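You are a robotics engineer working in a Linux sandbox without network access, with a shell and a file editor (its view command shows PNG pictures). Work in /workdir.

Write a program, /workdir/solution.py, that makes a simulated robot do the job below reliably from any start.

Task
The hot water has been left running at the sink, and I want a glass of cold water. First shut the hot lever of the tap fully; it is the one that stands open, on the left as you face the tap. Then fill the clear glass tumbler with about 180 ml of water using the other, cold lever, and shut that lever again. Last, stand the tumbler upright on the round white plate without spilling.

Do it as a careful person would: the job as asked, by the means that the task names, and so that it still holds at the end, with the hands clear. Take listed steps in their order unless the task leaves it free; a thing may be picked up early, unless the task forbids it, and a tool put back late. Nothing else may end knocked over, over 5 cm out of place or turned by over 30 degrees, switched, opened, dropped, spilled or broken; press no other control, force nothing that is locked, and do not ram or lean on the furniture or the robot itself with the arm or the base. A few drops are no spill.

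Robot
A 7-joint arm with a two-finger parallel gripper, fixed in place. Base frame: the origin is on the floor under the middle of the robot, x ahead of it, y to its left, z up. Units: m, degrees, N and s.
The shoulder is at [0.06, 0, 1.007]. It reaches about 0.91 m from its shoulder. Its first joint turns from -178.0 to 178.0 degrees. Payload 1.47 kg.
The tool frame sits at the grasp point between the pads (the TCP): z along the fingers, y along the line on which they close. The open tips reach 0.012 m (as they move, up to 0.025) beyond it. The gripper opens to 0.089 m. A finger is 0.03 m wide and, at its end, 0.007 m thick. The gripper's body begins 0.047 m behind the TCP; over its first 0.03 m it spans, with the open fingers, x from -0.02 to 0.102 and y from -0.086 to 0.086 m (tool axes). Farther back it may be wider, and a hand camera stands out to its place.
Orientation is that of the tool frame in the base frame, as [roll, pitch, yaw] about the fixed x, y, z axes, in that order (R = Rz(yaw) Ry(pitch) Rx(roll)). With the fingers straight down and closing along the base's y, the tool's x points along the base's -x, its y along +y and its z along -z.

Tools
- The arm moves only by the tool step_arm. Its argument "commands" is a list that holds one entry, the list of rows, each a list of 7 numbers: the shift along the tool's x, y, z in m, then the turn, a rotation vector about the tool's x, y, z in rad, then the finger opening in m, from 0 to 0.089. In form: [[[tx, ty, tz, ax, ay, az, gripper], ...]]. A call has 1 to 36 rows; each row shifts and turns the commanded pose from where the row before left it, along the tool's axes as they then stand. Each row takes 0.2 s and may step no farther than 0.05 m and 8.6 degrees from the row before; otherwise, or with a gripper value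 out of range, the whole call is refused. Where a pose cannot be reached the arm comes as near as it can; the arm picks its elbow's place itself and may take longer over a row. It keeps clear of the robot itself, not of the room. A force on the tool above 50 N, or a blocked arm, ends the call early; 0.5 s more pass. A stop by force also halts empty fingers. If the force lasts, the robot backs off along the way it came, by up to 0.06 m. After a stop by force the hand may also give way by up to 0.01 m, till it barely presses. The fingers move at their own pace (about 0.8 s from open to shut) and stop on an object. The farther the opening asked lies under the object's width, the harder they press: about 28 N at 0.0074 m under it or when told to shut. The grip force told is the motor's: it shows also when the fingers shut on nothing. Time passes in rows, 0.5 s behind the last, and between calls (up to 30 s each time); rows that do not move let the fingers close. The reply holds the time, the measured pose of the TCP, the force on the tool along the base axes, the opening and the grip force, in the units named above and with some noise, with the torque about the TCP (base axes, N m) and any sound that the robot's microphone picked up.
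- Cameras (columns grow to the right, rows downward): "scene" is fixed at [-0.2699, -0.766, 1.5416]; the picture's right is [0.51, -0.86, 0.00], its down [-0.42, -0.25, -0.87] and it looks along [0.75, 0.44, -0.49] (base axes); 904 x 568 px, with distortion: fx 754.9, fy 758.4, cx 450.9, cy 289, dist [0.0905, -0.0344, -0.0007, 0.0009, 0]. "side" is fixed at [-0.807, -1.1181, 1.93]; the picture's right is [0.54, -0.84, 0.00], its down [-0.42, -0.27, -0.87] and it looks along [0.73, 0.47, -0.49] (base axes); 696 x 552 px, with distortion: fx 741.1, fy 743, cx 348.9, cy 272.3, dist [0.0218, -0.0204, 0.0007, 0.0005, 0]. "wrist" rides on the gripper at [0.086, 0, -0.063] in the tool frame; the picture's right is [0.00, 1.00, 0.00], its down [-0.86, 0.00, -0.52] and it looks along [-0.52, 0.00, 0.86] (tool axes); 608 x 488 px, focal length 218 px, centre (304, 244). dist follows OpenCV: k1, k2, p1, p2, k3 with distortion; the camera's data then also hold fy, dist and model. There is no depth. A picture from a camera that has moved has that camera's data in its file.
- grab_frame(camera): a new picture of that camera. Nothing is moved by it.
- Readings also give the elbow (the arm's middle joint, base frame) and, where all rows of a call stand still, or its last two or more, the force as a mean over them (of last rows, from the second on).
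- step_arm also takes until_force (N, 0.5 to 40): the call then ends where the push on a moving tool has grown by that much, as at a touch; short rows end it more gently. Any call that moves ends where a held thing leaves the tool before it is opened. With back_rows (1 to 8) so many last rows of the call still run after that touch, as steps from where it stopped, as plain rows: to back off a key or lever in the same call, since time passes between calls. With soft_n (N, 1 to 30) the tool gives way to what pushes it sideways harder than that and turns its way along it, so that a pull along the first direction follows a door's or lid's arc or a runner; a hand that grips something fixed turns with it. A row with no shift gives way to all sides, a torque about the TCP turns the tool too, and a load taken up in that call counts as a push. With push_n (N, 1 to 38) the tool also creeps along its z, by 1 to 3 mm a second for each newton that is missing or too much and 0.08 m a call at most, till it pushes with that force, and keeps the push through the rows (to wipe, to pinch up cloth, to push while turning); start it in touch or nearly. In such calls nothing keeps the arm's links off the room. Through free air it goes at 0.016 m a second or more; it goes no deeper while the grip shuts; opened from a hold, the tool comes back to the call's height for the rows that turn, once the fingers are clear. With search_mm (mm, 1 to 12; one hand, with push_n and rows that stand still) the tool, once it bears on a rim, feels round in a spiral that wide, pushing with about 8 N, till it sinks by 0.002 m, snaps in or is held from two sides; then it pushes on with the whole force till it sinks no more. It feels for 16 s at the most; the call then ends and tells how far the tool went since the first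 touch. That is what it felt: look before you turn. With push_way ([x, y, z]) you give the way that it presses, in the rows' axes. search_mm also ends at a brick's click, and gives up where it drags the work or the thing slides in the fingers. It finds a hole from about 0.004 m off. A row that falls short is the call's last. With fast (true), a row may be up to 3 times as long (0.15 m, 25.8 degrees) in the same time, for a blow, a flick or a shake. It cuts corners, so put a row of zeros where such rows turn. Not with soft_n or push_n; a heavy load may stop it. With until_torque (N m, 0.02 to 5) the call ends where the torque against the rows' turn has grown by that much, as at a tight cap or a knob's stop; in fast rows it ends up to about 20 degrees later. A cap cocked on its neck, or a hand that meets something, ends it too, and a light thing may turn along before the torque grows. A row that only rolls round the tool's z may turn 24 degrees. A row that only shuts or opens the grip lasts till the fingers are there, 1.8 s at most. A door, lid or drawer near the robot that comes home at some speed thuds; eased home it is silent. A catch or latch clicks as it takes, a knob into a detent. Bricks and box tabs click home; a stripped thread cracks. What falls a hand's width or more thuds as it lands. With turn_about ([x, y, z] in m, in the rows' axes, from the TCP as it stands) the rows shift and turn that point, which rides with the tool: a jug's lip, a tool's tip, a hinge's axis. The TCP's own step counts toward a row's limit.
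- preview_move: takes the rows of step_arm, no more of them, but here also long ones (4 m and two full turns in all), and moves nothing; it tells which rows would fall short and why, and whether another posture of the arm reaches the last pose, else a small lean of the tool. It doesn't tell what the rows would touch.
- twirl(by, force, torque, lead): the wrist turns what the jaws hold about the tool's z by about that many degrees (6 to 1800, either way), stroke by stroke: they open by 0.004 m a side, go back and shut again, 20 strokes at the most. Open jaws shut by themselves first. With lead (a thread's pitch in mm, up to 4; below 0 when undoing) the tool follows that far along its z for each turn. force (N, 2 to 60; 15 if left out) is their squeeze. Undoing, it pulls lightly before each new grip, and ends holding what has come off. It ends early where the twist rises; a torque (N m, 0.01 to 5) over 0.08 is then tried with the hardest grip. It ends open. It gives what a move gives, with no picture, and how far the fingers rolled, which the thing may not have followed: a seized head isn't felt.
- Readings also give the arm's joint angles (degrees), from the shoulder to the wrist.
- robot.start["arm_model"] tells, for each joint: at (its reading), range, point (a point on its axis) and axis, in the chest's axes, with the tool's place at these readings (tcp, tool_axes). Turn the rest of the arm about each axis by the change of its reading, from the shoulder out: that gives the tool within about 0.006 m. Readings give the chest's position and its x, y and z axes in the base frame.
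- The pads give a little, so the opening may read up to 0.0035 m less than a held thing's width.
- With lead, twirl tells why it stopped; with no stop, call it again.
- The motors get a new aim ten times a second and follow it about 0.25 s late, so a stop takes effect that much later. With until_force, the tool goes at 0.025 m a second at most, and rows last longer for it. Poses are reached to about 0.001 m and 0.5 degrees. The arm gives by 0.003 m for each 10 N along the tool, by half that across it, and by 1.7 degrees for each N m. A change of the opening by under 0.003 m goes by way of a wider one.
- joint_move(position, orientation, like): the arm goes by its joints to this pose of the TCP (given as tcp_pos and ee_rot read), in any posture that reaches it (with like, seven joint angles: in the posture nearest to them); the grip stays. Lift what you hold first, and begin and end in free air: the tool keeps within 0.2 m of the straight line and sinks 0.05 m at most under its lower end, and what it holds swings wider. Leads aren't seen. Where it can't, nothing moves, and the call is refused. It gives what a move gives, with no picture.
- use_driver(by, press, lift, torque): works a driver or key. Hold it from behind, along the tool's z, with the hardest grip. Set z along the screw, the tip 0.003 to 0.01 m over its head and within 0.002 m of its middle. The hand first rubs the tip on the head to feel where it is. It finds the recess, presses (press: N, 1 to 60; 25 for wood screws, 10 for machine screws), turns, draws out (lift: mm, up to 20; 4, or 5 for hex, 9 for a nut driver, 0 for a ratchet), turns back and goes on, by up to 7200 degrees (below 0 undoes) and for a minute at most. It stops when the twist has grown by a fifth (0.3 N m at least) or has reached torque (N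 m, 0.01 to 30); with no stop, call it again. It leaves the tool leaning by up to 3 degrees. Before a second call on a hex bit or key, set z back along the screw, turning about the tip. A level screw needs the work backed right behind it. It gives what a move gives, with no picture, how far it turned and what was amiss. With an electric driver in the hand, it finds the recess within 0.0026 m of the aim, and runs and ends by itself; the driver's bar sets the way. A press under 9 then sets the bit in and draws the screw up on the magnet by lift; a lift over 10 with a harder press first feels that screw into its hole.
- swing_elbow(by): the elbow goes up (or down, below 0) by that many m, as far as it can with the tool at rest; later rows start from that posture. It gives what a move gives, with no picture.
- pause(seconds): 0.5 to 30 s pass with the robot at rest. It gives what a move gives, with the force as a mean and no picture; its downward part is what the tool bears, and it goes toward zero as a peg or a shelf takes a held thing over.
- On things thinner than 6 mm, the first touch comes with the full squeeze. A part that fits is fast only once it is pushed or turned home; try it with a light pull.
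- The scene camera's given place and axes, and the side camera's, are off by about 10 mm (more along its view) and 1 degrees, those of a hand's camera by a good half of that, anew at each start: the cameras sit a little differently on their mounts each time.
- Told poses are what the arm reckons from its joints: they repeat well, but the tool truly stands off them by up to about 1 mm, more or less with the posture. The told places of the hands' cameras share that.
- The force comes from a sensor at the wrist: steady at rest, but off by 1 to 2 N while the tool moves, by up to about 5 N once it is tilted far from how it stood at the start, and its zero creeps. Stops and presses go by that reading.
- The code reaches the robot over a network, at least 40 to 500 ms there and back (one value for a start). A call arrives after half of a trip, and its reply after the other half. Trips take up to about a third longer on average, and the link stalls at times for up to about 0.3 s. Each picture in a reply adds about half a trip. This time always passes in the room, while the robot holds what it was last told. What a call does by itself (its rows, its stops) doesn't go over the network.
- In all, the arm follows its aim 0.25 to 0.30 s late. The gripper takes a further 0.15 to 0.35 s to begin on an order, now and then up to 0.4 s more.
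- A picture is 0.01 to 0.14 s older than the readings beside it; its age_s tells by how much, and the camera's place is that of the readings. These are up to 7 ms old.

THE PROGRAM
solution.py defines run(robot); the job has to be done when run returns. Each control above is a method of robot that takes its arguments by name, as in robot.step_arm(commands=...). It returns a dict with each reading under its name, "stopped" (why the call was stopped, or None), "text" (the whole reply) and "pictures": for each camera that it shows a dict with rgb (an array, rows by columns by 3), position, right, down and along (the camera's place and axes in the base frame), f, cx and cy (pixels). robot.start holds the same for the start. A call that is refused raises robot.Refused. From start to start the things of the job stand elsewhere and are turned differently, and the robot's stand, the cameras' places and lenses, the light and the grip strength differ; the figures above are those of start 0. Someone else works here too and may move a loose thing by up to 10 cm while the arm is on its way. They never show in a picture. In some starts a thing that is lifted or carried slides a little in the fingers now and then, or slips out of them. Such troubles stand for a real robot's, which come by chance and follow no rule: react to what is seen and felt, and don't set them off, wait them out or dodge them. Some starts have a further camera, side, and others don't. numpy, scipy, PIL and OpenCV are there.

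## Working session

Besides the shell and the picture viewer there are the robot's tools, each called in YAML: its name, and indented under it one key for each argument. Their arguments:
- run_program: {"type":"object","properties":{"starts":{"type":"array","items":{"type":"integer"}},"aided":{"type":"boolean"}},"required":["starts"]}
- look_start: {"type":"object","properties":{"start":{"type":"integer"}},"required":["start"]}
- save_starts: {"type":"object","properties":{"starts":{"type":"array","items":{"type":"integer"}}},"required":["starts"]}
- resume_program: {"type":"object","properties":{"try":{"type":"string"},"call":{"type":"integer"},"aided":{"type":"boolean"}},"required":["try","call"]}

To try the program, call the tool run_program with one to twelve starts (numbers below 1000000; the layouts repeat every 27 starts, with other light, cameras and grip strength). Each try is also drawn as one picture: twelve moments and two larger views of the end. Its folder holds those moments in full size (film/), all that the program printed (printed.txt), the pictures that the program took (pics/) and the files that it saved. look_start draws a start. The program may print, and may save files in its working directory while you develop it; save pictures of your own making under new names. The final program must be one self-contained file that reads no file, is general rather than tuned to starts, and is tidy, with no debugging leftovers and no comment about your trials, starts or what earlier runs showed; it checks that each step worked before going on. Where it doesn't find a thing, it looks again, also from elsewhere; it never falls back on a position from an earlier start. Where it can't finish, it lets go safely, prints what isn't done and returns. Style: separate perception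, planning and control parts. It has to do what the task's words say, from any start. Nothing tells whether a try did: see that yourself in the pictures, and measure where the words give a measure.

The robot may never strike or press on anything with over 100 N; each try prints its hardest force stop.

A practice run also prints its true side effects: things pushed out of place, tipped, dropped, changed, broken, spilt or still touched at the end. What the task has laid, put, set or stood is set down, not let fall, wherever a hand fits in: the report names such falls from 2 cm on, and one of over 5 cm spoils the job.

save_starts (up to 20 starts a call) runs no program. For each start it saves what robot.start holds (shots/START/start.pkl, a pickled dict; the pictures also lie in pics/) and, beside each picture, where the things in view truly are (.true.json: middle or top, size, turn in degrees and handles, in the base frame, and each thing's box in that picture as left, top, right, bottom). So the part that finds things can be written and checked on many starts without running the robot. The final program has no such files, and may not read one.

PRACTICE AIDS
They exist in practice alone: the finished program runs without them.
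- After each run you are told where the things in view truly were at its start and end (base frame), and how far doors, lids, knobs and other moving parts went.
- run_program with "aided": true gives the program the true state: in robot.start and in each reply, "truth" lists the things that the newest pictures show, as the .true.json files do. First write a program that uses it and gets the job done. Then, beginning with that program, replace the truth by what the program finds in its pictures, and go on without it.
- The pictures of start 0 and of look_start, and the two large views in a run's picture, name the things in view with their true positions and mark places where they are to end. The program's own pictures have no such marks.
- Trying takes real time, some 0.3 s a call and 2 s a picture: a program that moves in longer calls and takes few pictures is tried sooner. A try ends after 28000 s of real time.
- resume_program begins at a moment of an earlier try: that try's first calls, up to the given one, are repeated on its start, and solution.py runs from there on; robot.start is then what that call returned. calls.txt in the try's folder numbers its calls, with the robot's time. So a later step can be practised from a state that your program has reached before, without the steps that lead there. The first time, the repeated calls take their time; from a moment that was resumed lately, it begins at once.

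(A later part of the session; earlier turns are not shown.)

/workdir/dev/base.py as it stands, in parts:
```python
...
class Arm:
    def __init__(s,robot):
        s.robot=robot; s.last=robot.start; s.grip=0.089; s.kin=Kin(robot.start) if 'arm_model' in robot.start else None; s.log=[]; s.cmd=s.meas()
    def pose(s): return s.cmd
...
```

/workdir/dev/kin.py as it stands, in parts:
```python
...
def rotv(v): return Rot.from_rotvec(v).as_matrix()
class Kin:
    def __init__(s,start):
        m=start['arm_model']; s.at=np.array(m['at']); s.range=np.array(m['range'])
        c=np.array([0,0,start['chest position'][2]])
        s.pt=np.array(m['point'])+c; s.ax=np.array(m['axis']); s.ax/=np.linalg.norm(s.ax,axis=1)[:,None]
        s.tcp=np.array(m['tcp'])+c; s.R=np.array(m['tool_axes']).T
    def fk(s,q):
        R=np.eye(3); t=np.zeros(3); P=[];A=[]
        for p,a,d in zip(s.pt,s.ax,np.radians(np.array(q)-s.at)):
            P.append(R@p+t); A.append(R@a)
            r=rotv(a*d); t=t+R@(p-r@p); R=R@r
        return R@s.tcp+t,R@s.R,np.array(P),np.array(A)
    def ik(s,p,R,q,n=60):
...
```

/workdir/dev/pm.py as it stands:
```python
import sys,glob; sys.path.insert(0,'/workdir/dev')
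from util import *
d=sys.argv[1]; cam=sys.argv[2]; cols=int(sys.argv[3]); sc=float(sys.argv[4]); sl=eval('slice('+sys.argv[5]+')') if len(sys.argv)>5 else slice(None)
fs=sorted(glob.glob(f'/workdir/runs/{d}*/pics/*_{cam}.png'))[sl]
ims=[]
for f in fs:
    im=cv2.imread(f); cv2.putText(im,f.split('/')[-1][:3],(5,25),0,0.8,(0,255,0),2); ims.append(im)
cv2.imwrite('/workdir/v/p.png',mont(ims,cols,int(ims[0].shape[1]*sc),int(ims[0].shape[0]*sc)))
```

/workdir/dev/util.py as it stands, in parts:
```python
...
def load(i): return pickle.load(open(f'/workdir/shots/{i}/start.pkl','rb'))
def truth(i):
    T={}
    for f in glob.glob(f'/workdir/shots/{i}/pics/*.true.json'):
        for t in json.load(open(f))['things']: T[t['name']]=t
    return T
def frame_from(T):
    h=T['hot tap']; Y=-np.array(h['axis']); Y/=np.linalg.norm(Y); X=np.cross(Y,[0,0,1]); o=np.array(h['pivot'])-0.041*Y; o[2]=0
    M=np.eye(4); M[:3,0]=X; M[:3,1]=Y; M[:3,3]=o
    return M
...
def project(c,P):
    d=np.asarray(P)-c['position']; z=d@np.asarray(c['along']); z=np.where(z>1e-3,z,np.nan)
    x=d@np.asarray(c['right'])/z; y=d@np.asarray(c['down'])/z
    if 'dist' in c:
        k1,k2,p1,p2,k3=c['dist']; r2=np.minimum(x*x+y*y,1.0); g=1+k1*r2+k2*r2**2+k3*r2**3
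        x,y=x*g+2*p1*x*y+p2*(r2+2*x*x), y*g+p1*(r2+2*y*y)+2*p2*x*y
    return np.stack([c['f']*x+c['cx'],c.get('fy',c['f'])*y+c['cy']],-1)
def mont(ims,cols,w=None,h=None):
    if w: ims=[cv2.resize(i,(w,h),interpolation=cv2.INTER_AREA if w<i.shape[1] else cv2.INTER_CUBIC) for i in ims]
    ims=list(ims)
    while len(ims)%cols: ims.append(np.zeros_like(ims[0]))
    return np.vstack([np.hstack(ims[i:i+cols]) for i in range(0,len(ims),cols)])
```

View /workdir/v/p.png

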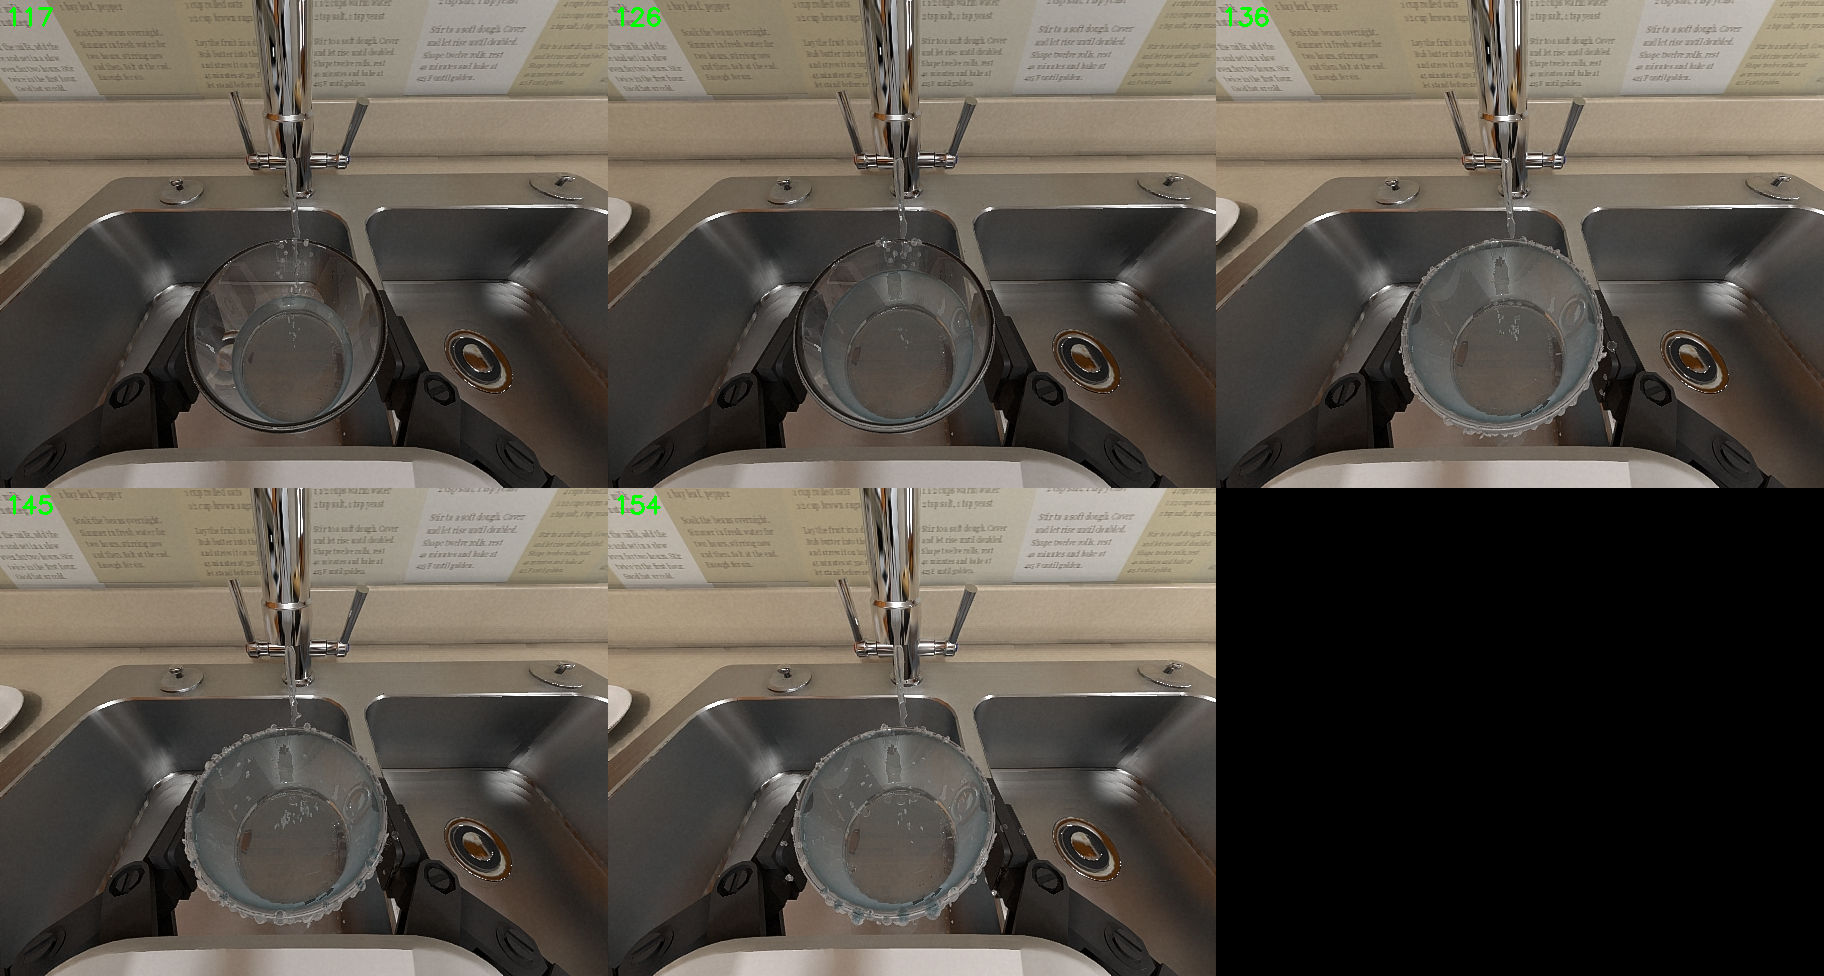

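```bash
cd /workdir; ls runs/004_start1/pics | grep wrist.png | tr '\n' ' '; cat > /tmp/z.py <<'E'
import sys,glob; sys.path.insert(0,'/workdir/dev')
from util import *
f4=sorted(glob.glob('runs/004_start1/pics/*wrist.png'))
fs=[f4[-1],'runs/005_start1/pics/117_wrist.png','runs/005_start1/pics/126_wrist.png']
a=[cv2.resize(np.clip(cv2.imread(f)[225:445,175:395]*1.7,0,255).astype(np.uint8),(600,600),interpolation=cv2.INTER_CUBIC) for f in fs]
b=[cv2.resize(cv2.imread(f)[0:488,60:548],(600,600),interpolation=cv2.INTER_CUBIC) for f in (f4[-6],f4[-5],f4[-3])]
cv2.imwrite('v/p.png',mont(a+b,3))
E
python3 /tmp/z.py
```

```text
000_wrist.png 005_wrist.png 008_wrist.png 010_wrist.png 019_wrist.png 022_wrist.png 026_wrist.png 032_wrist.png 037_wrist.png 050_wrist.png 055_wrist.png 058_wrist.png 061_wrist.png 065_wrist.png 067_wrist.png 073_wrist.png 
```

View /workdir/v/p.png

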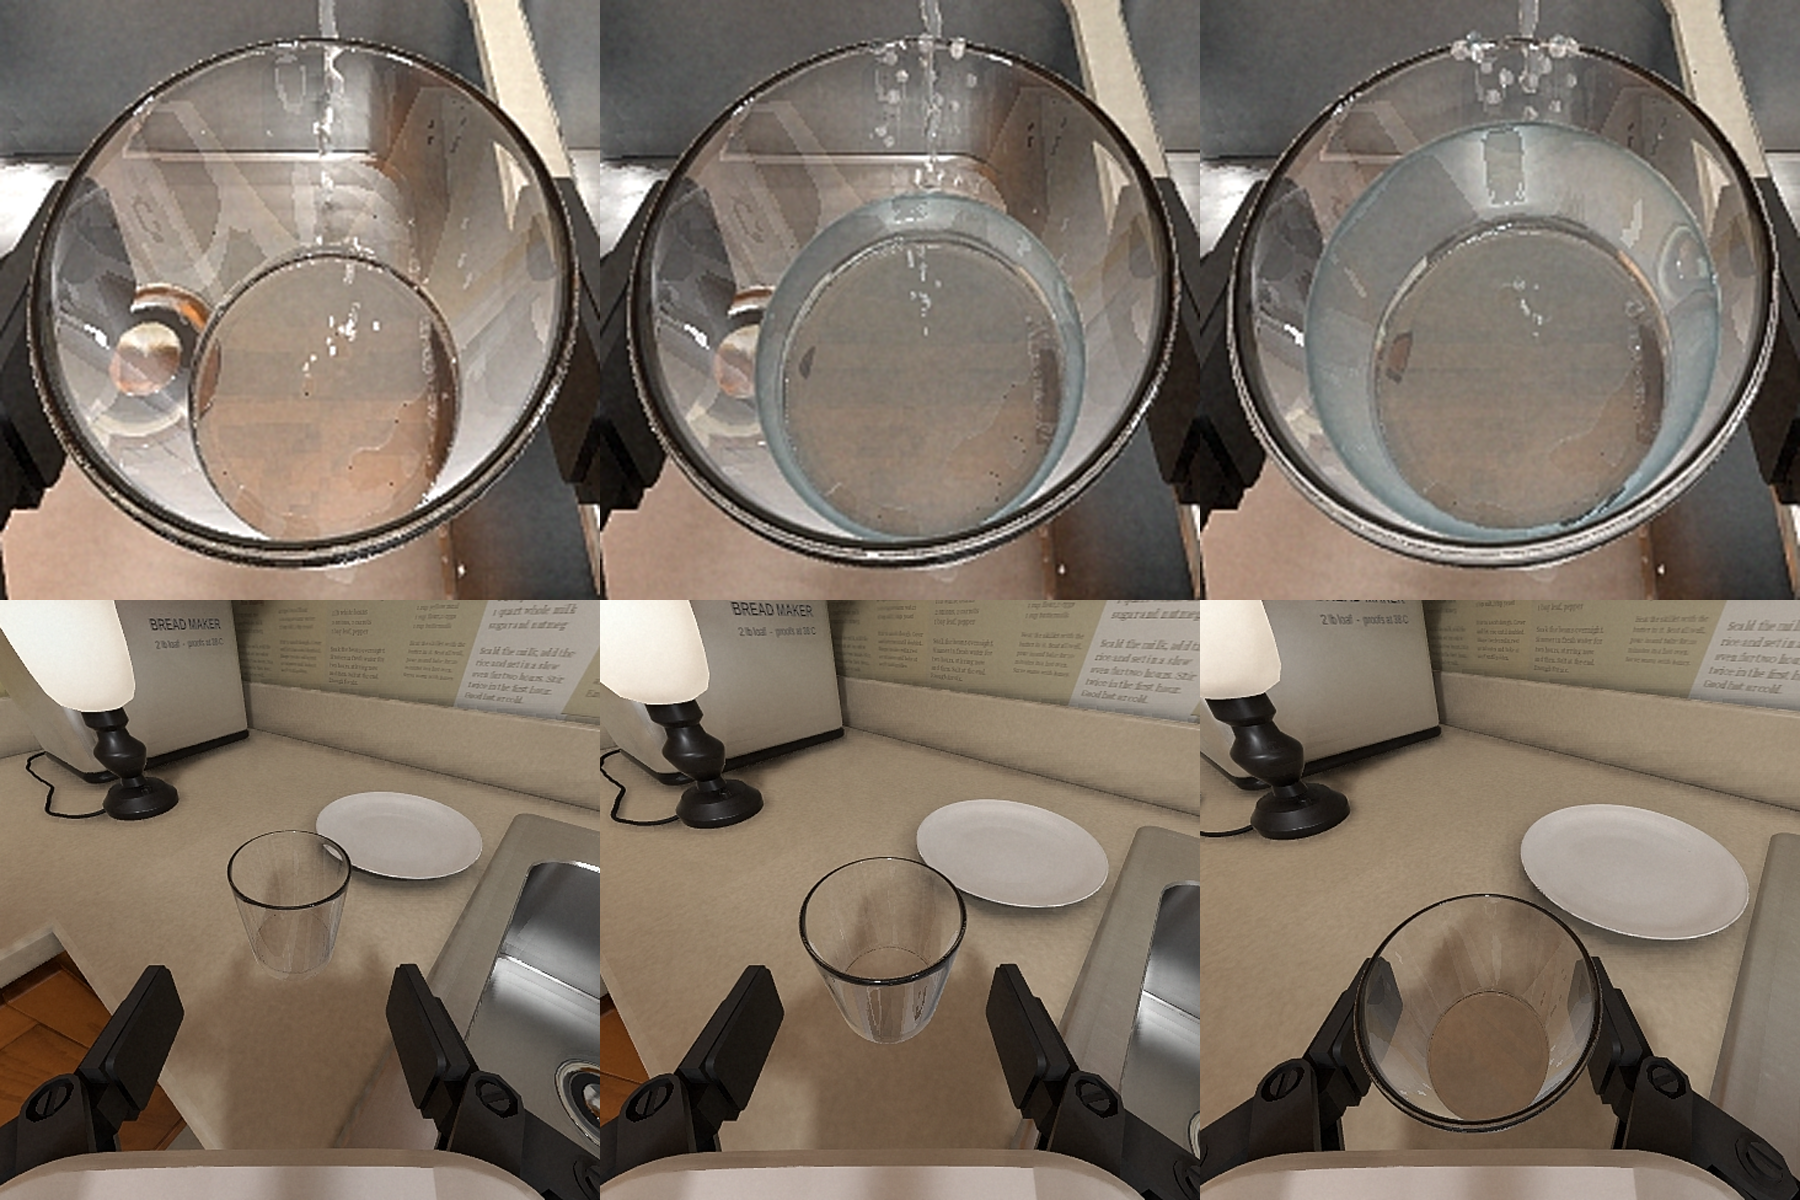

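```bash
cd /workdir
cat > /tmp/k.py <<'E'
import sys; sys.path.insert(0,'/workdir/dev')
from util import *; from kin import *
import re
np.set_printoptions(precision=3,suppress=True,linewidth=170)
k=Kin(load(1))
for run in ['003','004']:
  Q=[(l.split()[0],eval(re.search(r' q (\[.*?\])',l).group(1))) for l in open(glob.glob(f'runs/{run}*/printed.txt')[0]) if ' q [' in l]
  for (_,a),(n,b) in zip(Q,Q[1:]):
    if n=='jump' or np.abs(np.array(a)-b).max()<8: continue
    p,R,_,_=k.fk(a); p2,R2,P2,_=k.fk(b); v=Rot.from_matrix(R.T@R2).as_rotvec(); q=a
    for t in np.linspace(0,1,30): q,e=k.ik(p+(p2-p)*t,R@rotv(v*t),q)
    print(np.array(b),q.round(),'elbow',k.fk(a)[2][3],P2[3],k.fk(q)[2][3])
E
python3 /tmp/k.py
```

```text
[  0.8 -57.   23.9 147.   -4.1  30.7  27.8] [  1. -57.  24. 147.  -4.  31.  28.] elbow [-0.097  0.011  1.259] [-0.16   0.018  1.207] [-0.16   0.018  1.207]
[  4.  -54.5 -12.5 162.3  -9.8   6.8  -0.5] [  4. -55. -13. 162. -10.   7.  -0.] elbow [-0.16   0.018  1.207] [-0.147 -0.026  1.219] [-0.147 -0.026  1.219]
[ 40.6 -66.9 -67.5 131.9 -12.8  36.7 -51.9] [ 41. -67. -68. 132. -14.  37. -51.] elbow [-0.147 -0.026  1.219] [-0.107 -0.207  1.14 ] [-0.107 -0.208  1.138]
[-22.6 -49.   50.1 144.5 -38.   29.1  83.8] [-37. -68.  62. 147.  10.  23.  49.] elbow [-0.107 -0.207  1.14 ] [-0.108  0.114  1.225] [-0.122  0.195  1.14 ]
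[-73.  -41.4  80.2 126.4 -49.2   9.4  97.2] [-73. -41.  80. 126. -49.   9.  97.] elbow [-0.108  0.114  1.225] [0.055 0.194 1.233] [0.055 0.194 1.233]
[ 43.6 -34.   -2.9 143.9 -22.4  16.5  23.7] [ 44. -34.  -3. 144. -23.  17.  24.] elbow [0.055 0.194 1.233] [-0.025 -0.085  1.279] [-0.025 -0.086  1.279]
[ 16.2  15.9 -14.1 106.3 -47.7  14.6  60.9] [ 16.  16. -14. 106. -48.  15.  61.] elbow [0.131 0.012 1.296] [0.188 0.024 1.275] [0.188 0.024 1.275]
[ 16.   25.  -16.5  99.7 -43.4  11.2  58.9] [ 14.  25. -14.  99. -46.  12.  60.] elbow [0.188 0.024 1.275] [0.227 0.032 1.251] [0.227 0.028 1.252]
[ 10.9  21.1  -7.7  92.3 -33.   21.1  46.6] [ 11.  21.  -8.  92. -33.  21.  47.] elbow [0.27  0.025 1.216] [0.213 0.022 1.262] [0.213 0.022 1.262]
[ 19.5 -34.6  -3.8 145.  -51.1  24.8  59.6] [ 20. -35.  -5. 145. -52.  25.  60.] elbow [0.213 0.022 1.262] [-0.055 -0.044  1.278] [-0.054 -0.047  1.278]
[ 38.5 -54.8 -58.  139.4 -43.3  26.2  -1.3] [ 38. -55. -58. 139. -43.  26.  -1.] elbow [-0.055 -0.044  1.278] [-0.087 -0.174  1.199] [-0.087 -0.174  1.199]
[101.  -45.5 -99.1  98.9 -38.1  22.6  -9.7] [101. -46. -99.  99. -39.  23.  -9.] elbow [-0.087 -0.174  1.199] [ 0.152 -0.201  1.206] [ 0.152 -0.202  1.205]
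[ 116.1  -50.8 -110.3   89.1  -41.3   19.9   -9. ] [ 116.  -51. -110.   89.  -41.   20.   -9.] elbow [ 0.152 -0.201  1.206] [ 0.209 -0.193  1.178] [ 0.209 -0.193  1.178]
[ 126.   -55.7 -116.4   79.9  -43.    19.7   -8.3] [ 126.  -56. -116.   80.  -43.   20.   -8.] elbow [ 0.209 -0.193  1.178] [ 0.248 -0.179  1.153] [ 0.248 -0.179  1.153]
[ 103.4  -44.2 -103.7  102.1  -41.3   17.8   -6.9] [ 103.  -44. -104.  102.  -41.   18.   -7.] elbow [ 0.224 -0.188  1.17 ] [ 0.159 -0.196  1.208] [ 0.159 -0.196  1.208]
[ 34.2 -57.8 -55.7 142.2 -42.   27.4  -3.3] [ 35. -58. -56. 142. -43.  28.  -3.] elbow [ 0.159 -0.196  1.208] [-0.108 -0.166  1.188] [-0.108 -0.168  1.186]
[ 35.8  -1.3  10.5 163.1   7.  -57.   -1.6] [ 36.  -1.  11. 163.   7. -57.  -2.] elbow [ 0.016 -0.021  1.301] [0.091 0.034 1.301] [0.091 0.034 1.301]
[ 35.4   8.5  10.1 153.3   6.7 -56.9  -4.1] [ 36.   8.  10. 153.   7. -57.  -4.] elbow [0.091 0.034 1.301] [0.132 0.062 1.289] [0.132 0.062 1.289]
[ 35.5  16.5   9.9 144.3   6.6 -55.7  -5. ] [ 36.  16.  10. 144.   7. -56.  -5.] elbow [0.132 0.062 1.289] [0.163 0.084 1.273] [0.163 0.085 1.273]
[ 13.6  -6.2 -10.2 169.3  -7.3 -58.1   1.3] [ 15.  -6. -11. 169.  -7. -58.   1.] elbow [0.133 0.063 1.288] [ 0.081 -0.004  1.304] [ 0.081 -0.005  1.304]
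[  6.3   5.1 -17.2 157.7 -12.7 -58.3   5.7] [  7.   5. -18. 158. -13. -58.   6.] elbow [ 0.081 -0.004  1.304] [ 0.137 -0.007  1.294] [ 0.137 -0.007  1.294]
```

```bash
mkdir -p /workdir/src; cd /workdir; cat > src/0_common.py <<'E'
"""Shut the hot lever, draw 180 ml of cold water into the tumbler and stand it on the plate.

With one hand the tumbler is dipped under a gentle stream, left on the counter while the
cold lever is shut, and then carried to the plate.

Poses are 4 x 4 matrices in the base frame. The tap's frame has its origin on the floor
under the riser, x towards the wall and y to the left as one faces the tap.
"""
from dataclasses import dataclass, field

import cv2
import numpy as np
from scipy.ndimage import gaussian_filter1d, map_coordinates
from scipy.optimize import least_squares
from scipy.spatial.transform import Rotation

UP = np.array([0.0, 0.0, 1.0])


class Trouble(Exception):
    """A step could not be done."""


# ======================================================================================
# Geometry, and the shapes of the things
# ======================================================================================

WORKTOP = 0.914                                   # height of the counter
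DECK = 0.916                                      # height of the sink's rim
SINK_RIM = (-0.460, 0.050, -0.495, 0.331)         # x from, x to, y from, y to (tap's frame)
BASINS = ((-0.422, -0.050, -0.066, 0.293), (-0.422, -0.050, -0.455, -0.090))
COUNTER_FRONT, COUNTER_CORNER, WALL = -0.480, 0.560, 0.100

HOT, COLD = 1, -1                                 # the side of the tap that a lever is on
LEVER_AXIS_HEIGHT = 0.966
LEVER_HANDLE, LEVER_LENGTH = 0.066, 0.086
SPOUT_REACH, SPOUT_RADIUS, OUTLET_HEIGHT = 0.190, 0.012, 1.090

GLASS_RADIUS, GLASS_HEIGHT = 0.0385, 0.092
PLATE_RADIUS, PLATE_RIM_HEIGHT, PLATE_WELL_HEIGHT = 0.100, 0.019, 0.006


def unit(v):
    return v / np.maximum(np.linalg.norm(v, axis=-1, keepdims=True), 1e-12)


def pose_of(position=(0, 0, 0), rotation=np.eye(3)):
    pose = np.eye(4)
    pose[:3, :3], pose[:3, 3] = rotation, position
    return pose


def turn(vector):
    return Rotation.from_rotvec(vector).as_matrix()


def yawed(x, y, yaw, z=0.0):
    return pose_of((x, y, z), turn(yaw * UP))


def apply(pose, points):
    return np.asarray(points, float) @ pose[:3, :3].T + pose[:3, 3]


def shifted(pose, by):
    return pose_of(pose[:3, 3] + by, pose[:3, :3])


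def backed(pose, distance):
    """The pose drawn back along the fingers."""
    return shifted(pose, -distance * pose[:3, 2])


def gap(a, b):
    """The shift (m) and the turn (degrees) between two poses."""
    angle = Rotation.from_matrix(a[:3, :3].T @ b[:3, :3]).magnitude()
    return np.linalg.norm(b[:3, 3] - a[:3, 3]), np.degrees(angle)


def blend(a, b, shares):
    """Poses on the straight way from a to b."""
    shares = np.asarray(shares, float)[:, None]
    vector = Rotation.from_matrix(a[:3, :3].T @ b[:3, :3]).as_rotvec()
    poses = np.tile(np.eye(4), (len(shares), 1, 1))
    poses[:, :3, :3] = a[:3, :3] @ turn(shares * vector)
    poses[:, :3, 3] = a[:3, 3] + shares * (b[:3, 3] - a[:3, 3])
    return poses


def lever_point(side, angle, radius):
    """A point on a lever's rod in the tap's frame; angle is 0 degrees when it is shut."""
    angle, radius = np.radians(angle), np.asarray(radius, float)
    splay = 0.072 + 0.12 * (radius - LEVER_HANDLE)
    return np.stack([-radius * np.sin(angle), side * splay,
                     LEVER_AXIS_HEIGHT + radius * np.cos(angle)], -1)


def spout_line(swivel):
    """The middle line of the gooseneck in the tap's frame, from the riser to the outlet."""
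    bend, arc = SPOUT_REACH / 2, np.linspace(0, np.pi, 25)
    out = np.r_[np.zeros(10), bend * (1 - np.cos(arc)), np.full(3, SPOUT_REACH)]
    height = np.r_[np.linspace(1.012, 1.115, 10), 1.125 + bend * np.sin(arc),
                   np.linspace(1.115, OUTLET_HEIGHT, 3)]
    swivel = np.radians(swivel)
    return np.stack([-out * np.cos(swivel), -out * np.sin(swivel), height], -1)


@dataclass
class Room:
    """What has been found so far. The glass and the plate are given by their feet."""
    tap: np.ndarray
    swivel: float = 0.0
    levers: dict = field(default_factory=dict)
    glass: np.ndarray = None
    plate: np.ndarray = None

    def local(self, points):
        return apply(np.linalg.inv(self.tap), points)

    def outlet(self):
        return apply(self.tap, spout_line(self.swivel)[-1])

    def worktop(self):
        return WORKTOP + self.tap[2, 3]


E
cat > src/2_planning.py <<'E'
# ======================================================================================
# Planning
# ======================================================================================

GRASP_HEIGHT = 0.069        # of the TCP over the glass's foot
GRASP_PITCH = 20.0          # degrees that the fingers point under the level on the glass
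GRASP_SHORT = 0.003         # the TCP stays this far short of the glass's axis
CARRY_LIFT = 0.035          # of the glass's foot over the counter
WANTED_CLEARANCE = 0.05

# Balls round the hand: x, y, z in the tool frame and radius.
HAND_BALLS = np.array([
    [0, 0, -0.075, 0.035], [0, 0.045, -0.07, 0.028], [0, -0.045, -0.07, 0.028],
    [0, 0, -0.12, 0.05], [0, 0, -0.17, 0.045], [0, 0, -0.22, 0.045], [0, 0, -0.26, 0.045],
    [0.094, 0, -0.077, 0.027], [-0.055, 0, -0.10, 0.03]])


class Kinematics:
    """The arm's forward and inverse kinematics, for many postures at once."""

    def __init__(self, start):
        model = start["arm_model"]
        chest = np.array(start["chest position"])
        self.at, self.limits = np.array(model["at"]), np.array(model["range"])
        self.points = np.array(model["point"]) + chest
        self.axes = unit(np.array(model["axis"]))
        axes = Rotation.from_matrix(np.array(model["tool_axes"]).T).as_matrix()
        self.tool = pose_of(np.array(model["tcp"]) + chest, axes)
        self.shoulder = self.points[1]

    def forward(self, joints):
        """The tool's poses, and each joint's point and axis."""
        chain = np.tile(np.eye(4), (len(joints), 1, 1))
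        link = chain.copy()
        points, axes = [], []
        for point, axis, angle in zip(self.points, self.axes, np.radians(joints - self.at).T):
            points.append(chain[:, :3, :3] @ point + chain[:, :3, 3])
            axes.append(chain[:, :3, :3] @ axis)
            link[:, :3, :3] = turn(angle[:, None] * axis)
            link[:, :3, 3] = point - link[:, :3, :3] @ point
            chain = chain @ link
        return chain @ self.tool, np.stack(points, 1), np.stack(axes, 1)

    def inverse(self, targets, joints, rounds):
        """Least joint motion towards the targets, as the arm does it; also the misses."""
        lever = 0.3
        for _ in range(rounds):
            tools, points, axes = self.forward(joints)
            twist = targets[:, :3, :3] @ tools[:, :3, :3].transpose(0, 2, 1)
            error = np.hstack([targets[:, :3, 3] - tools[:, :3, 3],
                               lever * Rotation.from_matrix(twist).as_rotvec()])
            columns = np.concatenate([np.cross(axes, tools[:, None, :3, 3] - points),
                                      lever * axes], 2)
            square = columns.transpose(0, 2, 1) @ columns + 1e-4 * np.eye(6)
            step = np.degrees(columns @ np.linalg.solve(square, error[..., None]))[..., 0]
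            step *= 20 / np.maximum(np.abs(step).max(1, keepdims=True), 20)
            joints = np.clip(joints + step, *self.limits.T)
        return joints, np.linalg.norm(error, axis=1)

    def balls(self, joints):
        """Centres and radii of balls that cover the forearm and the hand."""
        tools, points, axes = self.forward(joints)
        elbow, wrist = points[:, 3], points[:, 5]
        bend = wrist - 0.25 * axes[:, 4]
        arm = [elbow, bend, wrist - 0.17 * axes[:, 4], wrist - 0.085 * axes[:, 4], wrist,
               wrist + 0.05 * axes[:, 5], wrist - 0.05 * axes[:, 5]]
        hand = np.einsum("nij,kj->nki", tools[:, :3, :3], HAND_BALLS[:, :3]) + tools[:, None, :3, 3]
        radii = np.r_[0.075, 0.06, 0.055, 0.05, 0.045, 0.04, 0.04, HAND_BALLS[:, 3]]
        return np.concatenate([np.stack(arm, 1), hand], 1), radii

    def seeds(self, target):
        """Postures to start the search from: several elbows, each with several wrists."""
        x, y = target[:2, 3] - self.shoulder[:2]
        bearing = np.degrees(np.arctan2(y, x))
        return np.array([[bearing + swing, lean, -swing, 115, roll, pitch, -roll]
                         for swing, lean in ((-45, 15), (0, 15), (45, 15), (0, -35))
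                         for roll, pitch in ((0, -30), (0, 30), (80, 30), (-80, 30))], float)


def distance_to_room(room, points, mind_glass):
    """How far points are from the counter, the wall, the cupboards, the tap and the glass."""
    local = room.local(points)
    x, y, z = np.moveaxis(local, -1, 0)

    def outside(*overshoots):
        return np.linalg.norm(np.maximum(np.stack(overshoots), 0), axis=0)

    spout = spout_line(room.swivel)
    stream = spout[-1] - np.outer(np.linspace(0, 0.2, 14), UP)
    tubes = np.vstack([spout, stream])
    distances = [
        outside(z - DECK, np.minimum(COUNTER_FRONT - x, COUNTER_CORNER - y)),
        WALL - x,
        outside(1.38 - z, WALL - 0.33 - x),                     # the wall cupboards
        outside(0.73 - y, x + 0.2, -0.4 - x, z - 1.25),         # what stands in the far corner
        np.linalg.norm(local[..., None, :] - tubes, axis=-1).min(-1) - SPOUT_RADIUS]
    if mind_glass and room.glass is not None:
        offset = points - room.glass
        distances.append(outside(np.linalg.norm(offset[..., :2], axis=-1) - GLASS_RADIUS,
                                 offset[..., 2] - GLASS_HEIGHT))
    return np.min(distances, axis=0)


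@dataclass
class Route:
    """Tool poses to go through, and the posture to begin them in."""
    poses: list
    posture: np.ndarray
    cost: float
    choice: object


class Planner:
    """Plays moves through on the arm's model and picks those with the most room."""

    def __init__(self, kinematics, room):
        self.kinematics, self.room = kinematics, room

    def routes(self, joints, options, mind_glass=True, jump=True):
        """Workable routes, best first, for options that map a choice to a list of poses.

        With jump the arm gets to the first pose by its joints, in whichever posture suits
        the rest; without, it goes there in a straight line.
        """
        kinematics = self.kinematics
        joints = np.array(joints, float)
        here = kinematics.forward(joints[None])[0][0]
        choices = list(options)
        if jump:
            seeds = [np.vstack([joints, kinematics.seeds(options[c][0])]) for c in choices]
            owner = np.repeat(np.arange(len(choices)), len(seeds[0]))
            firsts = np.array([options[c][0] for c in choices])[owner]
            postures, miss = kinematics.inverse(firsts, np.vstack(seeds), 30)
            owner, postures = owner[miss < 0.001], postures[miss < 0.001]
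            if not len(owner):
                return []
            cost = self._jump_cost(joints, postures)
            paths = [options[c] for c in choices]
        else:
            owner, postures = np.arange(len(choices)), np.tile(joints, (len(choices), 1))
            cost = np.zeros(len(choices))
            paths = [[here, *options[c]] for c in choices]
        cost = cost + self._path_cost(paths, owner, postures, mind_glass)
        return [Route(options[choices[owner[i]]], postures[i], cost[i], choices[owner[i]])
                for i in np.argsort(cost) if np.isfinite(cost[i])]

    def _jump_cost(self, joints, postures):
        shares = np.linspace(0, 1, 17)
        track = joints + shares[:, None, None] * (postures - joints)
        places = np.array([self.kinematics.forward(step)[0][:, :3, 3] for step in track])
        line = places[0] + shares[:, None, None] * (places[-1] - places[0])
        strays = np.linalg.norm(places - line, axis=-1).max(0) > 0.17
        sinks = places[..., 2].min(0) < np.minimum(places[0, :, 2], places[-1, :, 2]) - 0.04
        tips = distance_to_room(self.room, places[1:], True).min(0) < 0.045
        cost = self._track_cost(track[1:], True) + np.abs(postures - joints).max(1) / 300
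        return np.where(strays | sinks | tips, np.inf, cost)

    def _path_cost(self, paths, owner, postures, mind_glass):
        track, worst = [postures], np.zeros(len(owner))
        for leg in range(1, len(paths[0])):
            spans = np.array([gap(path[leg - 1], path[leg]) for path in paths])
            count = int(np.ceil((spans / [0.025, 5.0]).max())) or 1
            shares = np.arange(1, count + 1) / count
            steps = np.array([blend(path[leg - 1], path[leg], shares) for path in paths])
            for targets in steps[owner].transpose(1, 0, 2, 3):
                joints, miss = self.kinematics.inverse(targets, track[-1], 4)
                track.append(joints)
                worst = np.maximum(worst, miss)
        track = np.array(track)
        jerks = np.abs(np.diff(track, axis=0, prepend=track[:1])).max((0, 2))
        cost = self._track_cost(track, mind_glass) + (jerks / 20) ** 2
        return np.where(worst > 0.002, np.inf, cost)

    def _track_cost(self, track, mind_glass):
        """The cost of coming near the room, the robot's own column and the joints' ends."""
        kinematics = self.kinematics
        least = np.inf
        for joints in track:
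            centres, radii = kinematics.balls(joints)
            offset = centres - kinematics.shoulder
            offset[..., 2] = np.maximum(offset[..., 2], 0)
            column = np.linalg.norm(offset, axis=-1) - 0.10
            free = np.minimum(distance_to_room(self.room, centres, mind_glass), column)
            least = np.minimum(least, free - radii)
        low, high = kinematics.limits.T
        margin = np.minimum(track - low, high - track).min(0)
        cost = 3 * (np.maximum(1 - least / WANTED_CLEARANCE, 0) ** 2).sum(1)
        cost += (np.maximum(1 - margin / 20, 0) ** 2).sum(1)
        return np.where(least.min(1) < 0.003, np.inf, cost)


def aimed(room, position, heading, pitch):
    """A tool pose with the camera on top; heading 0 faces the wall, pitch points down."""
    heading, pitch = np.radians([heading, pitch])
    ahead = np.array([np.cos(heading), np.sin(heading), 0.0])
    z = np.cos(pitch) * ahead - np.sin(pitch) * UP
    x = np.sin(pitch) * ahead + np.cos(pitch) * UP
    return pose_of(position, room.tap[:3, :3] @ np.stack([x, np.cross(z, x), z], 1))


def bearing(room, origin, target):
    """The heading from one point to another."""
    x, y, _ = room.local(target) - room.local(origin)
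    return np.degrees(np.arctan2(y, x))


def lookout_options(room, place, heading, pitch):
    """Poses near one that is given in the tap's frame, to take a picture from."""
    return {(ahead, swing): [aimed(room, apply(room.tap, np.add(place, (ahead, 0, 0))),
                                   heading + swing, pitch)]
            for ahead in (0.0, 0.03) for swing in (-8, 0, 8)}


def lever_pose(room, side, angle, heading, pitch):
    """The tool on a lever's handle, with the pads lying flat against the rod."""
    handle = apply(room.tap, lever_point(side, angle, LEVER_HANDLE))
    rod = unit(handle - apply(room.tap, lever_point(side, angle, 0.0)))
    _, y, z = aimed(room, handle, -side * heading, pitch)[:3, :3].T
    y = unit(y - (y @ rod) * rod)
    z = unit(z - (z @ y) * y)
    return pose_of(handle, np.stack([np.cross(y, z), y, z], 1))


def lever_stroke(room, side, start, end, style, count):
    """Poses along a lever's arc. The hand tilts with the lever as far as it well can,
    so that the rod does not creep in the pads."""
    heading, upright_pitch = style
    tilt = min(1.0, 22.0 / max(start, end, 1.0))
    return [lever_pose(room, side, angle, heading, upright_pitch - tilt * max(angle, 0))
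            for angle in np.linspace(start, end, count)]


def lever_standoffs(room, side, pose):
    """A far and a near pose before a lever; the far one lies wide of the spout."""
    return shifted(backed(pose, 0.17), side * 0.06 * room.tap[:3, 1]), backed(pose, 0.06)


def lever_options(room, side, start, end):
    options = {}
    for style in [(heading, pitch) for heading in (5, 15, 25) for pitch in (35, 42, 50)]:
        stroke = lever_stroke(room, side, start, end, style, 5)
        options[style] = [*lever_standoffs(room, side, stroke[0]), *stroke,
                          *lever_standoffs(room, side, stroke[-1])[::-1]]
    return options


def glass_pose(room, foot, heading):
    """The tool as it holds a glass whose foot is at that point."""
    pose = aimed(room, foot + GRASP_HEIGHT * UP, heading, GRASP_PITCH)
    return shifted(pose, -GRASP_SHORT * level_ahead(pose))


def level_ahead(pose):
    return unit(pose[:3, 2] * [1, 1, 0])


def glass_standoffs(pose):
    """A far and a near pose before a glass; from the far one the fingers pass over it."""
    near = shifted(pose, -0.062 * level_ahead(pose))
    return shifted(near, -0.02 * level_ahead(pose) + 0.075 * UP), near


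def dip_poses(room, heading):
    """The glass just short of the stream, and under it with the camera clear of the spout."""
    foot = np.r_[room.outlet()[:2], room.worktop() + 0.003]
    pose = glass_pose(room, foot, heading)
    return shifted(pose, -0.066 * level_ahead(pose)), shifted(pose, -0.014 * level_ahead(pose))


def lifted(pose):
    return shifted(pose, CARRY_LIFT * UP)


def headings(room, shoulder, target, swings):
    return [bearing(room, shoulder, target) + swing for swing in swings]


def way_to_stream(room, heading):
    ready, under = dip_poses(room, heading)
    return [lifted(ready), ready, under]


def way_to_stand(room, foot, heading):
    """Poses that set the glass down at a point and take the hand away from it."""
    pose = glass_pose(room, foot, heading)
    return [lifted(pose), pose, *glass_standoffs(pose)[::-1]]


def stream_options(room, shoulder):
    return {h: way_to_stream(room, h)
            for h in headings(room, shoulder, room.outlet(), (-15, 0, 15, 30))}


def stand_options(room, shoulder, foot):
    return {h: way_to_stand(room, foot, h)
            for h in headings(room, shoulder, foot, (-30, -15, 0, 15, 30, 45, 60))}


def pick_options(room, shoulder, onward):
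    """Ways to take the glass, each followed by each of the onward ways."""
    options = {}
    for heading in headings(room, shoulder, room.glass, (-45, -30, -15, 0, 15, 30, 45, 60)):
        pose = glass_pose(room, room.glass, heading)
        for choice, way in onward.items():
            options[heading, choice] = [*glass_standoffs(pose), pose, lifted(pose), *way]
    return options


E
cat > dev/plantest.py <<'E'
import sys,time; sys.path.insert(0,'/workdir/dev')
import util
exec(open('/workdir/src/0_common.py').read()+open('/workdir/src/2_planning.py').read())
np.set_printoptions(precision=0,suppress=True,linewidth=170)
def end(k,r):
    q=r.posture[None]; worst=1
    for a,b in zip(r.poses,r.poses[1:]):
        for t in blend(a,b,np.linspace(0,1,10)): q,_=k.inverse(t[None],q,3)
    return q[0]
for i in map(int,sys.argv[1:]):
    s=util.load(i); T=util.truth(i); room=Room(util.frame_from(T)); room.glass=np.r_[T['tumbler']['centre'][:2],WORKTOP]; room.plate=np.array(T['plate']['top'])
    k=Kinematics(s); P=Planner(k,room); q=s['joint angles']; sh=k.shoulder
    print(i,np.round(room.local(sh)[:2]*100))
    def do(name,opts,**kw):
        global q
        t=time.time(); rs=P.routes(q,opts,**kw)
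        if not rs: print('   ',name,'NONE'); return
        r=rs[0]; q=end(k,r); print('   ',name,len(rs),'cost %.2f'%r.cost,np.round(r.choice),r.posture,'%.1fs'%(time.time()-t)); return r
    do('A',lookout_options(room,(-.42,.2,1.24),5,50))
    do('B',lookout_options(room,(-.27,.26,1.14),-25,28))
    do('hot',lever_options(room,HOT,60,-10))
    do('cold',lever_options(room,COLD,0,24))
    do('pick',pick_options(room,sh,{h:w for h,w in stream_options(room,sh).items()}),mind_glass=False)
    do('park',stand_options(room,sh,room.glass),mind_glass=False,jump=False)
    do('shut',lever_options(room,COLD,22,-10))
    do('plate',pick_options(room,sh,{h:w for h,w in stand_options(room,sh,room.plate).items()}),mind_glass=False)
E
python3 dev/plantest.py 1 16 18 21
```

```text
1 [-78.   4.]
    A 95 cost 0.33 [0. 8.] [-33. -49.  32. 119.  37.  66. -19.] 0.1s
    B 65 cost 0.12 [0. 8.] [-62. -72.  69. 122.  52.  35.  13.] 0.1s
    hot 20 cost 4.00 [25 42] [-82. -23. 107. 136.  53. -30.  -6.] 0.4s
    cold NONE
    pick 85 cost 2.80 [ -3. -19.] [-21. -39.  76. 131. -48.  32. 103.] 1.3s
    park 3 cost 2.50 27.0 [-106.  -75.   80.  140.  -40.  -49.  101.] 0.1s
    shut NONE
    plate 149 cost 1.18 [27.  2.] [-47. -74.  60. 147. -62. -49. 111.] 2.1s
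16 [-69.  28.]
    A 96 cost 0.37 [ 0. -8.] [ -1. -72. -19. 128. -40.  86.  25.] 0.1s
    B 67 cost 0.16 [0. 8.] [-10. -51. -26. 150. -79.  40.  73.] 0.1s
    hot 41 cost 4.02 [25 42] [-67. -13.  -1. 159. -20. -39.  19.] 0.3s
    cold NONE
    pick 94 cost 3.05 [53.  1.] [  -3.  -51.  -63.  150. -143.  -37.   80.] 0.9s
    park 3 cost 2.59 53.0 [  18.  -60. -100.  119. -141.   -7.   72.] 0.1s
    shut NONE
    plate 111 cost 1.28 [68. 13.] [  20.  -51.  -78.  134. -153.  -47.   82.] 1.7s
18 [-74.  13.]
    A 100 cost 0.23 [ 0. -8.] [ -8. -52.  -7. 127. -28.  71.  35.] 0.1s
    B 65 cost 0.16 [0. 8.] [-37. -27.  14. 136. -62.  33.  83.] 0.1s
    hot 27 cost 3.97 [15 42] [-25.  -5.  -2. 148.  42. -39. -22.] 0.3s
    cold NONE
    pick 147 cost 2.85 [97. 16.] [ 53. -63. -78. 131.   9.  47. -83.] 1.2s
    park 7 cost 2.69 82.0 [ 28. -59. -87. 144.  14. -16. -76.] 0.1s
    shut NONE
    plate 210 cost 1.48 [97. 46.] [  48.  -42.  -78.  129.   35.   55. -102.] 2.1s
21 [-79.  -5.]
    A 94 cost 0.29 [0. 8.] [ 17. -46.  41. 114.  31.  63.  -4.] 0.1s
    B 60 cost 0.13 [0. 8.] [-20. -63.  78. 108.  30.  36.  36.] 0.1s
    hot 17 cost 3.96 [15 42] [-32. -48. 100. 123.  65.  -9.  -4.] 0.3s
    cold NONE
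    pick 44 cost 2.74 [  2. -10.] [  6. -55.  88. 119. -14.  22.  79.] 1.0s
    park 5 cost 2.51 32.0 [-53. -54.  92. 140. -21. -38.  70.] 0.1s
    shut NONE
    plate 188 cost 1.22 [32.  5.] [  5. -43.  78. 140. -30. -26.  67.] 1.7s
```

```bash
cd /workdir; python3 - <<'E'
s=open('src/2_planning.py').read()
old=s[s.index("def lever_standoffs"):s.index("def lever_options")]
new='''def lever_standoffs(room, side, pose):
    """The way in to a lever: in front of the spout, then wide of it, then close up."""
    front = aimed(room, apply(room.tap, (-0.32, side * 0.15, 1.14)), -side * 8, 35)
    wide = shifted(backed(pose, 0.13), side * 0.045 * room.tap[:3, 1] + 0.02 * UP)
    return front, wide, backed(pose, 0.06)


'''
s=s.replace(old,new)
s=s.replace('''        cost += (np.maximum(1 - margin / 20, 0) ** 2).sum(1)
''','''        cost += (np.maximum(1 - margin / 20, 0) ** 2).sum(1)
        cost += ((np.abs(track[..., 1]) / 90 * np.sin(np.radians(track[..., 2]))) ** 2).max(0) * 3
''').replace('"""The cost of coming near the room, the robot\'s own column and the joints\' ends."""','''"""The cost of coming near the room, the robot's own column or the joints' ends,
        and of swinging the elbow out."""''')
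s=s.replace("        cost = 3 * (np.max","        self.least = least\n        cost = 3 * (np.max")
open('src/2_planning.py','w').write(s)
s=open('dev/plantest.py').read()
s=s.replace("r=rs[0]; q=end(k,r);","r=rs[0]; q=end(k,r); P._path_cost([r.poses],np.array([0]),r.posture[None],kw.get('mind_glass',True)) if len(r.poses)>1 else 0; l=P.least[0]*1000; ")
s=s.replace("'%.1fs'%(time.time()-t))","'%.1fs'%(time.time()-t),{int(j):int(l[j]) for j in np.where(l<30)[0]} if len(r.poses)>1 else '')")
open('dev/plantest.py','w').write(s)
E
python3 dev/plantest.py 1 16 18 21 6
```

```text
1 [-78.   4.]
    A 95 cost 0.44 [0. 8.] [ 15. -37.   7. 121.  -2.  56.  10.] 0.1s 
    B 62 cost 0.28 [0. 8.] [ 36.  -6.  -1. 116. -70.  47.  92.] 0.1s 
    hot 50 cost 4.23 [25 35] [ 27. -32.  -6. 139. -54.  32.  64.] 0.6s {8: 11, 15: 19}
    cold 66 cost 0.69 [25 35] [-20. -25. -10. 133.  50.  36. -71.] 0.6s {}
    pick 218 cost 2.61 [87. 26.] [   3.   -4.   11.  128.   82.   66. -119.] 1.4s {14: 18, 15: 19}
    park 4 cost 2.93 57.0 [ -11.    2.   -4.  131.  111.   41. -134.] 0.1s {14: 18, 15: 19}
    shut 66 cost 0.57 [25 35] [-30. -24.  -1. 132.  55.  39. -74.] 0.5s {}
    plate 369 cost 1.33 [87. 77.] [  13.   -4.    1.  128.   82.   65. -119.] 2.3s {15: 19}
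16 [-69.  28.]
    A 96 cost 0.53 [ 0. -8.] [-60. -55.  -4. 130.   7.  66. -16.] 0.1s 
    B 81 cost 0.22 [0. 8.] [-53. -46.   4. 154. -42.  13.  49.] 0.1s 
    hot 39 cost 4.60 [25 42] [-37. -58. -28. 154. -31.  26.   9.] 0.5s {8: 9, 13: 29}
    cold 17 cost 3.68 [15 35] [-104.    3.   -8.  101.   58.   70.  -94.] 0.5s {4: 23, 5: 14, 9: 28}
    pick 64 cost 2.64 [83.  1.] [ -96.  -19.   18.  140.   64.  103. -130.] 1.0s {14: 18, 15: 19}
    park 2 cost 2.52 83.0 [-106.    1.   21.  133.  111.   41. -134.] 0.1s {14: 18, 15: 19}
    shut 12 cost 3.86 [15 35] [-120.    3.    8.  101.   57.   69.  -93.] 0.5s {4: 21, 5: 10}
    plate 97 cost 1.36 [83. 73.] [ -53.  -20.  -19.  141.   58.   92. -125.] 1.8s {15: 19}
18 [-74.  13.]
    A 100 cost 0.25 [ 0. -8.] [-20. -51.  -1. 128. -19.  67.  28.] 0.1s 
    B 66 cost 0.20 [0. 8.] [-25. -26.   5. 135. -67.  38.  86.] 0.1s 
    hot 22 cost 5.89 [25 35] [  5. -54. -31. 146. -71.  48.  61.] 0.5s {8: 11, 15: 19}
    cold 4 cost 2.78 [25 35] [  81.   17. -175.  123.   60.   54.  -86.] 0.5s {}
    pick 20 cost 2.81 [82. 16.] [  88.   24. -139.  141.   86.   88. -122.] 1.3s {14: 18, 15: 19}
    park 6 cost 2.76 82.0 [  71.    1. -141.  134.  111.   42. -134.] 0.1s {14: 18, 15: 19}
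    shut 4 cost 1.19 [25 35] [  52.   19. -151.  123.   68.   62.  -90.] 0.5s {}
    plate 17 cost 2.53 [82. 61.] [  99.   21. -148.  141.   84.   83. -121.] 2.1s {15: 19}
21 [-79.  -5.]
    A 94 cost 0.40 [0. 8.] [ 80. -24.   3. 112. -17.  56.  29.] 0.1s 
    B 48 cost 0.21 [0. 8.] [ 98.   8. -12. 100. -66.  54.  92.] 0.1s 
    hot 64 cost 3.87 [25 35] [ 71. -20.   5. 129. -54.  37.  74.] 0.5s {8: 11, 15: 19}
    cold 31 cost 0.77 [25 35] [ 28. -29.   1. 138.  49.  26. -59.] 0.5s {}
    pick 148 cost 2.68 [77. 20.] [  66.   -1.   12.  125.   97.   42. -118.] 1.0s {14: 18, 15: 19}
    park 4 cost 2.70 62.0 [  49.    3.   -3.  128.  138.   26. -148.] 0.1s {14: 18, 15: 19}
    shut 24 cost 0.68 [25 35] [ 20. -29.   8. 138.  55.  30. -63.] 0.5s {}
    plate 222 cost 1.45 [77. 65.] [  66.   -1.   12.  125.   97.   42. -118.] 1.7s {15: 19}
6 [-70.  18.]
    A 98 cost 0.63 [ 0. -8.] [-24. -62.  -3. 131. -18.  73.  21.] 0.1s 
    B 73 cost 0.19 [0. 8.] [-29. -40.   3. 147. -62.  34.  78.] 0.1s 
    hot 39 cost 4.60 [ 5 42] [-51. -58.   1. 159.  -4.  24.   6.] 0.4s {8: 4, 10: 27}
    cold 54 cost 0.67 [25 35] [-87. -15. -16. 121.  55.  59. -89.] 0.4s {}
    pick 96 cost 2.61 [80. 10.] [ -68.  -30.   11.  150.   75.   86. -121.] 1.1s {14: 18, 15: 19}
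    park 4 cost 2.55 80.0 [ -84.   -7.    6.  141.  111.   43. -134.] 0.1s {14: 18, 15: 19}
    shut 58 cost 0.41 [25 35] [-98. -14.  -6. 120.  57.  62. -91.] 0.4s {}
    plate 172 cost 1.40 [80. 68.] [ -61.  -29.    5.  150.   74.   83. -120.] 1.9s {15: 19}
```

```bash
cd /workdir; cat > /tmp/balls.py <<'E'
import sys; sys.path.insert(0,'/workdir/dev')
import util,pickle
exec(open('/workdir/src/0_common.py').read()+open('/workdir/src/2_planning.py').read())
def draw(c,k,q,S=2.0,at=-0.12):
    cen,rad=k.balls(np.array([q],float)); T=k.forward(np.array([q],float))[0][0]
    u0=util.project(c,apply(T,[0,0,at])); A=np.array([[S,0,300-S*u0[0]],[0,S,300-S*u0[1]]]); im=cv2.warpAffine(c['rgb'][:,:,::-1],A,(600,600),flags=cv2.INTER_CUBIC)
    for p,r in zip(cen[0],rad):
        u=util.project(c,p)*S+A[:,2]
        if np.isfinite(u).all(): cv2.circle(im,tuple(u.astype(int)),int(S*r*c['f']/((p-c['position'])@c['along'])),(0,255,0),1)
    u=util.project(c,T[:3,3])*S+A[:,2]; cv2.circle(im,tuple(u.astype(int)),3,(0,0,255),-1)
    return im
ims=[]
for i,cam,S,at in [(12,'scene',1.5,-.1),(23,'scene',1.7,-.1),(2,'side',2,-.2),(17,'scene',1.5,-.2)]:
    s=util.load(i); ims.append(draw(s['pictures'][cam],Kinematics(s),s['joint angles'],S,at))
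L=pickle.load(open('runs/004_start1/log.pkl','rb')); sc=[r['pictures']['scene'] for t,c,r in L if c=='scene']; k=Kinematics(util.load(1))
ims.append(draw(sc[-1],k,[6.3, 5.1, -17.2, 157.7, -12.7, -58.3, 5.7],1.2)); ims.append(draw(sc[0],k,[116.1, -50.8, -110.3, 89.1, -41.3, 19.9, -9.0],1.0,-.2))
cv2.imwrite('v/p.png',util.mont(ims,3))
E
python3 /tmp/balls.py
```

```text
(no output)
```

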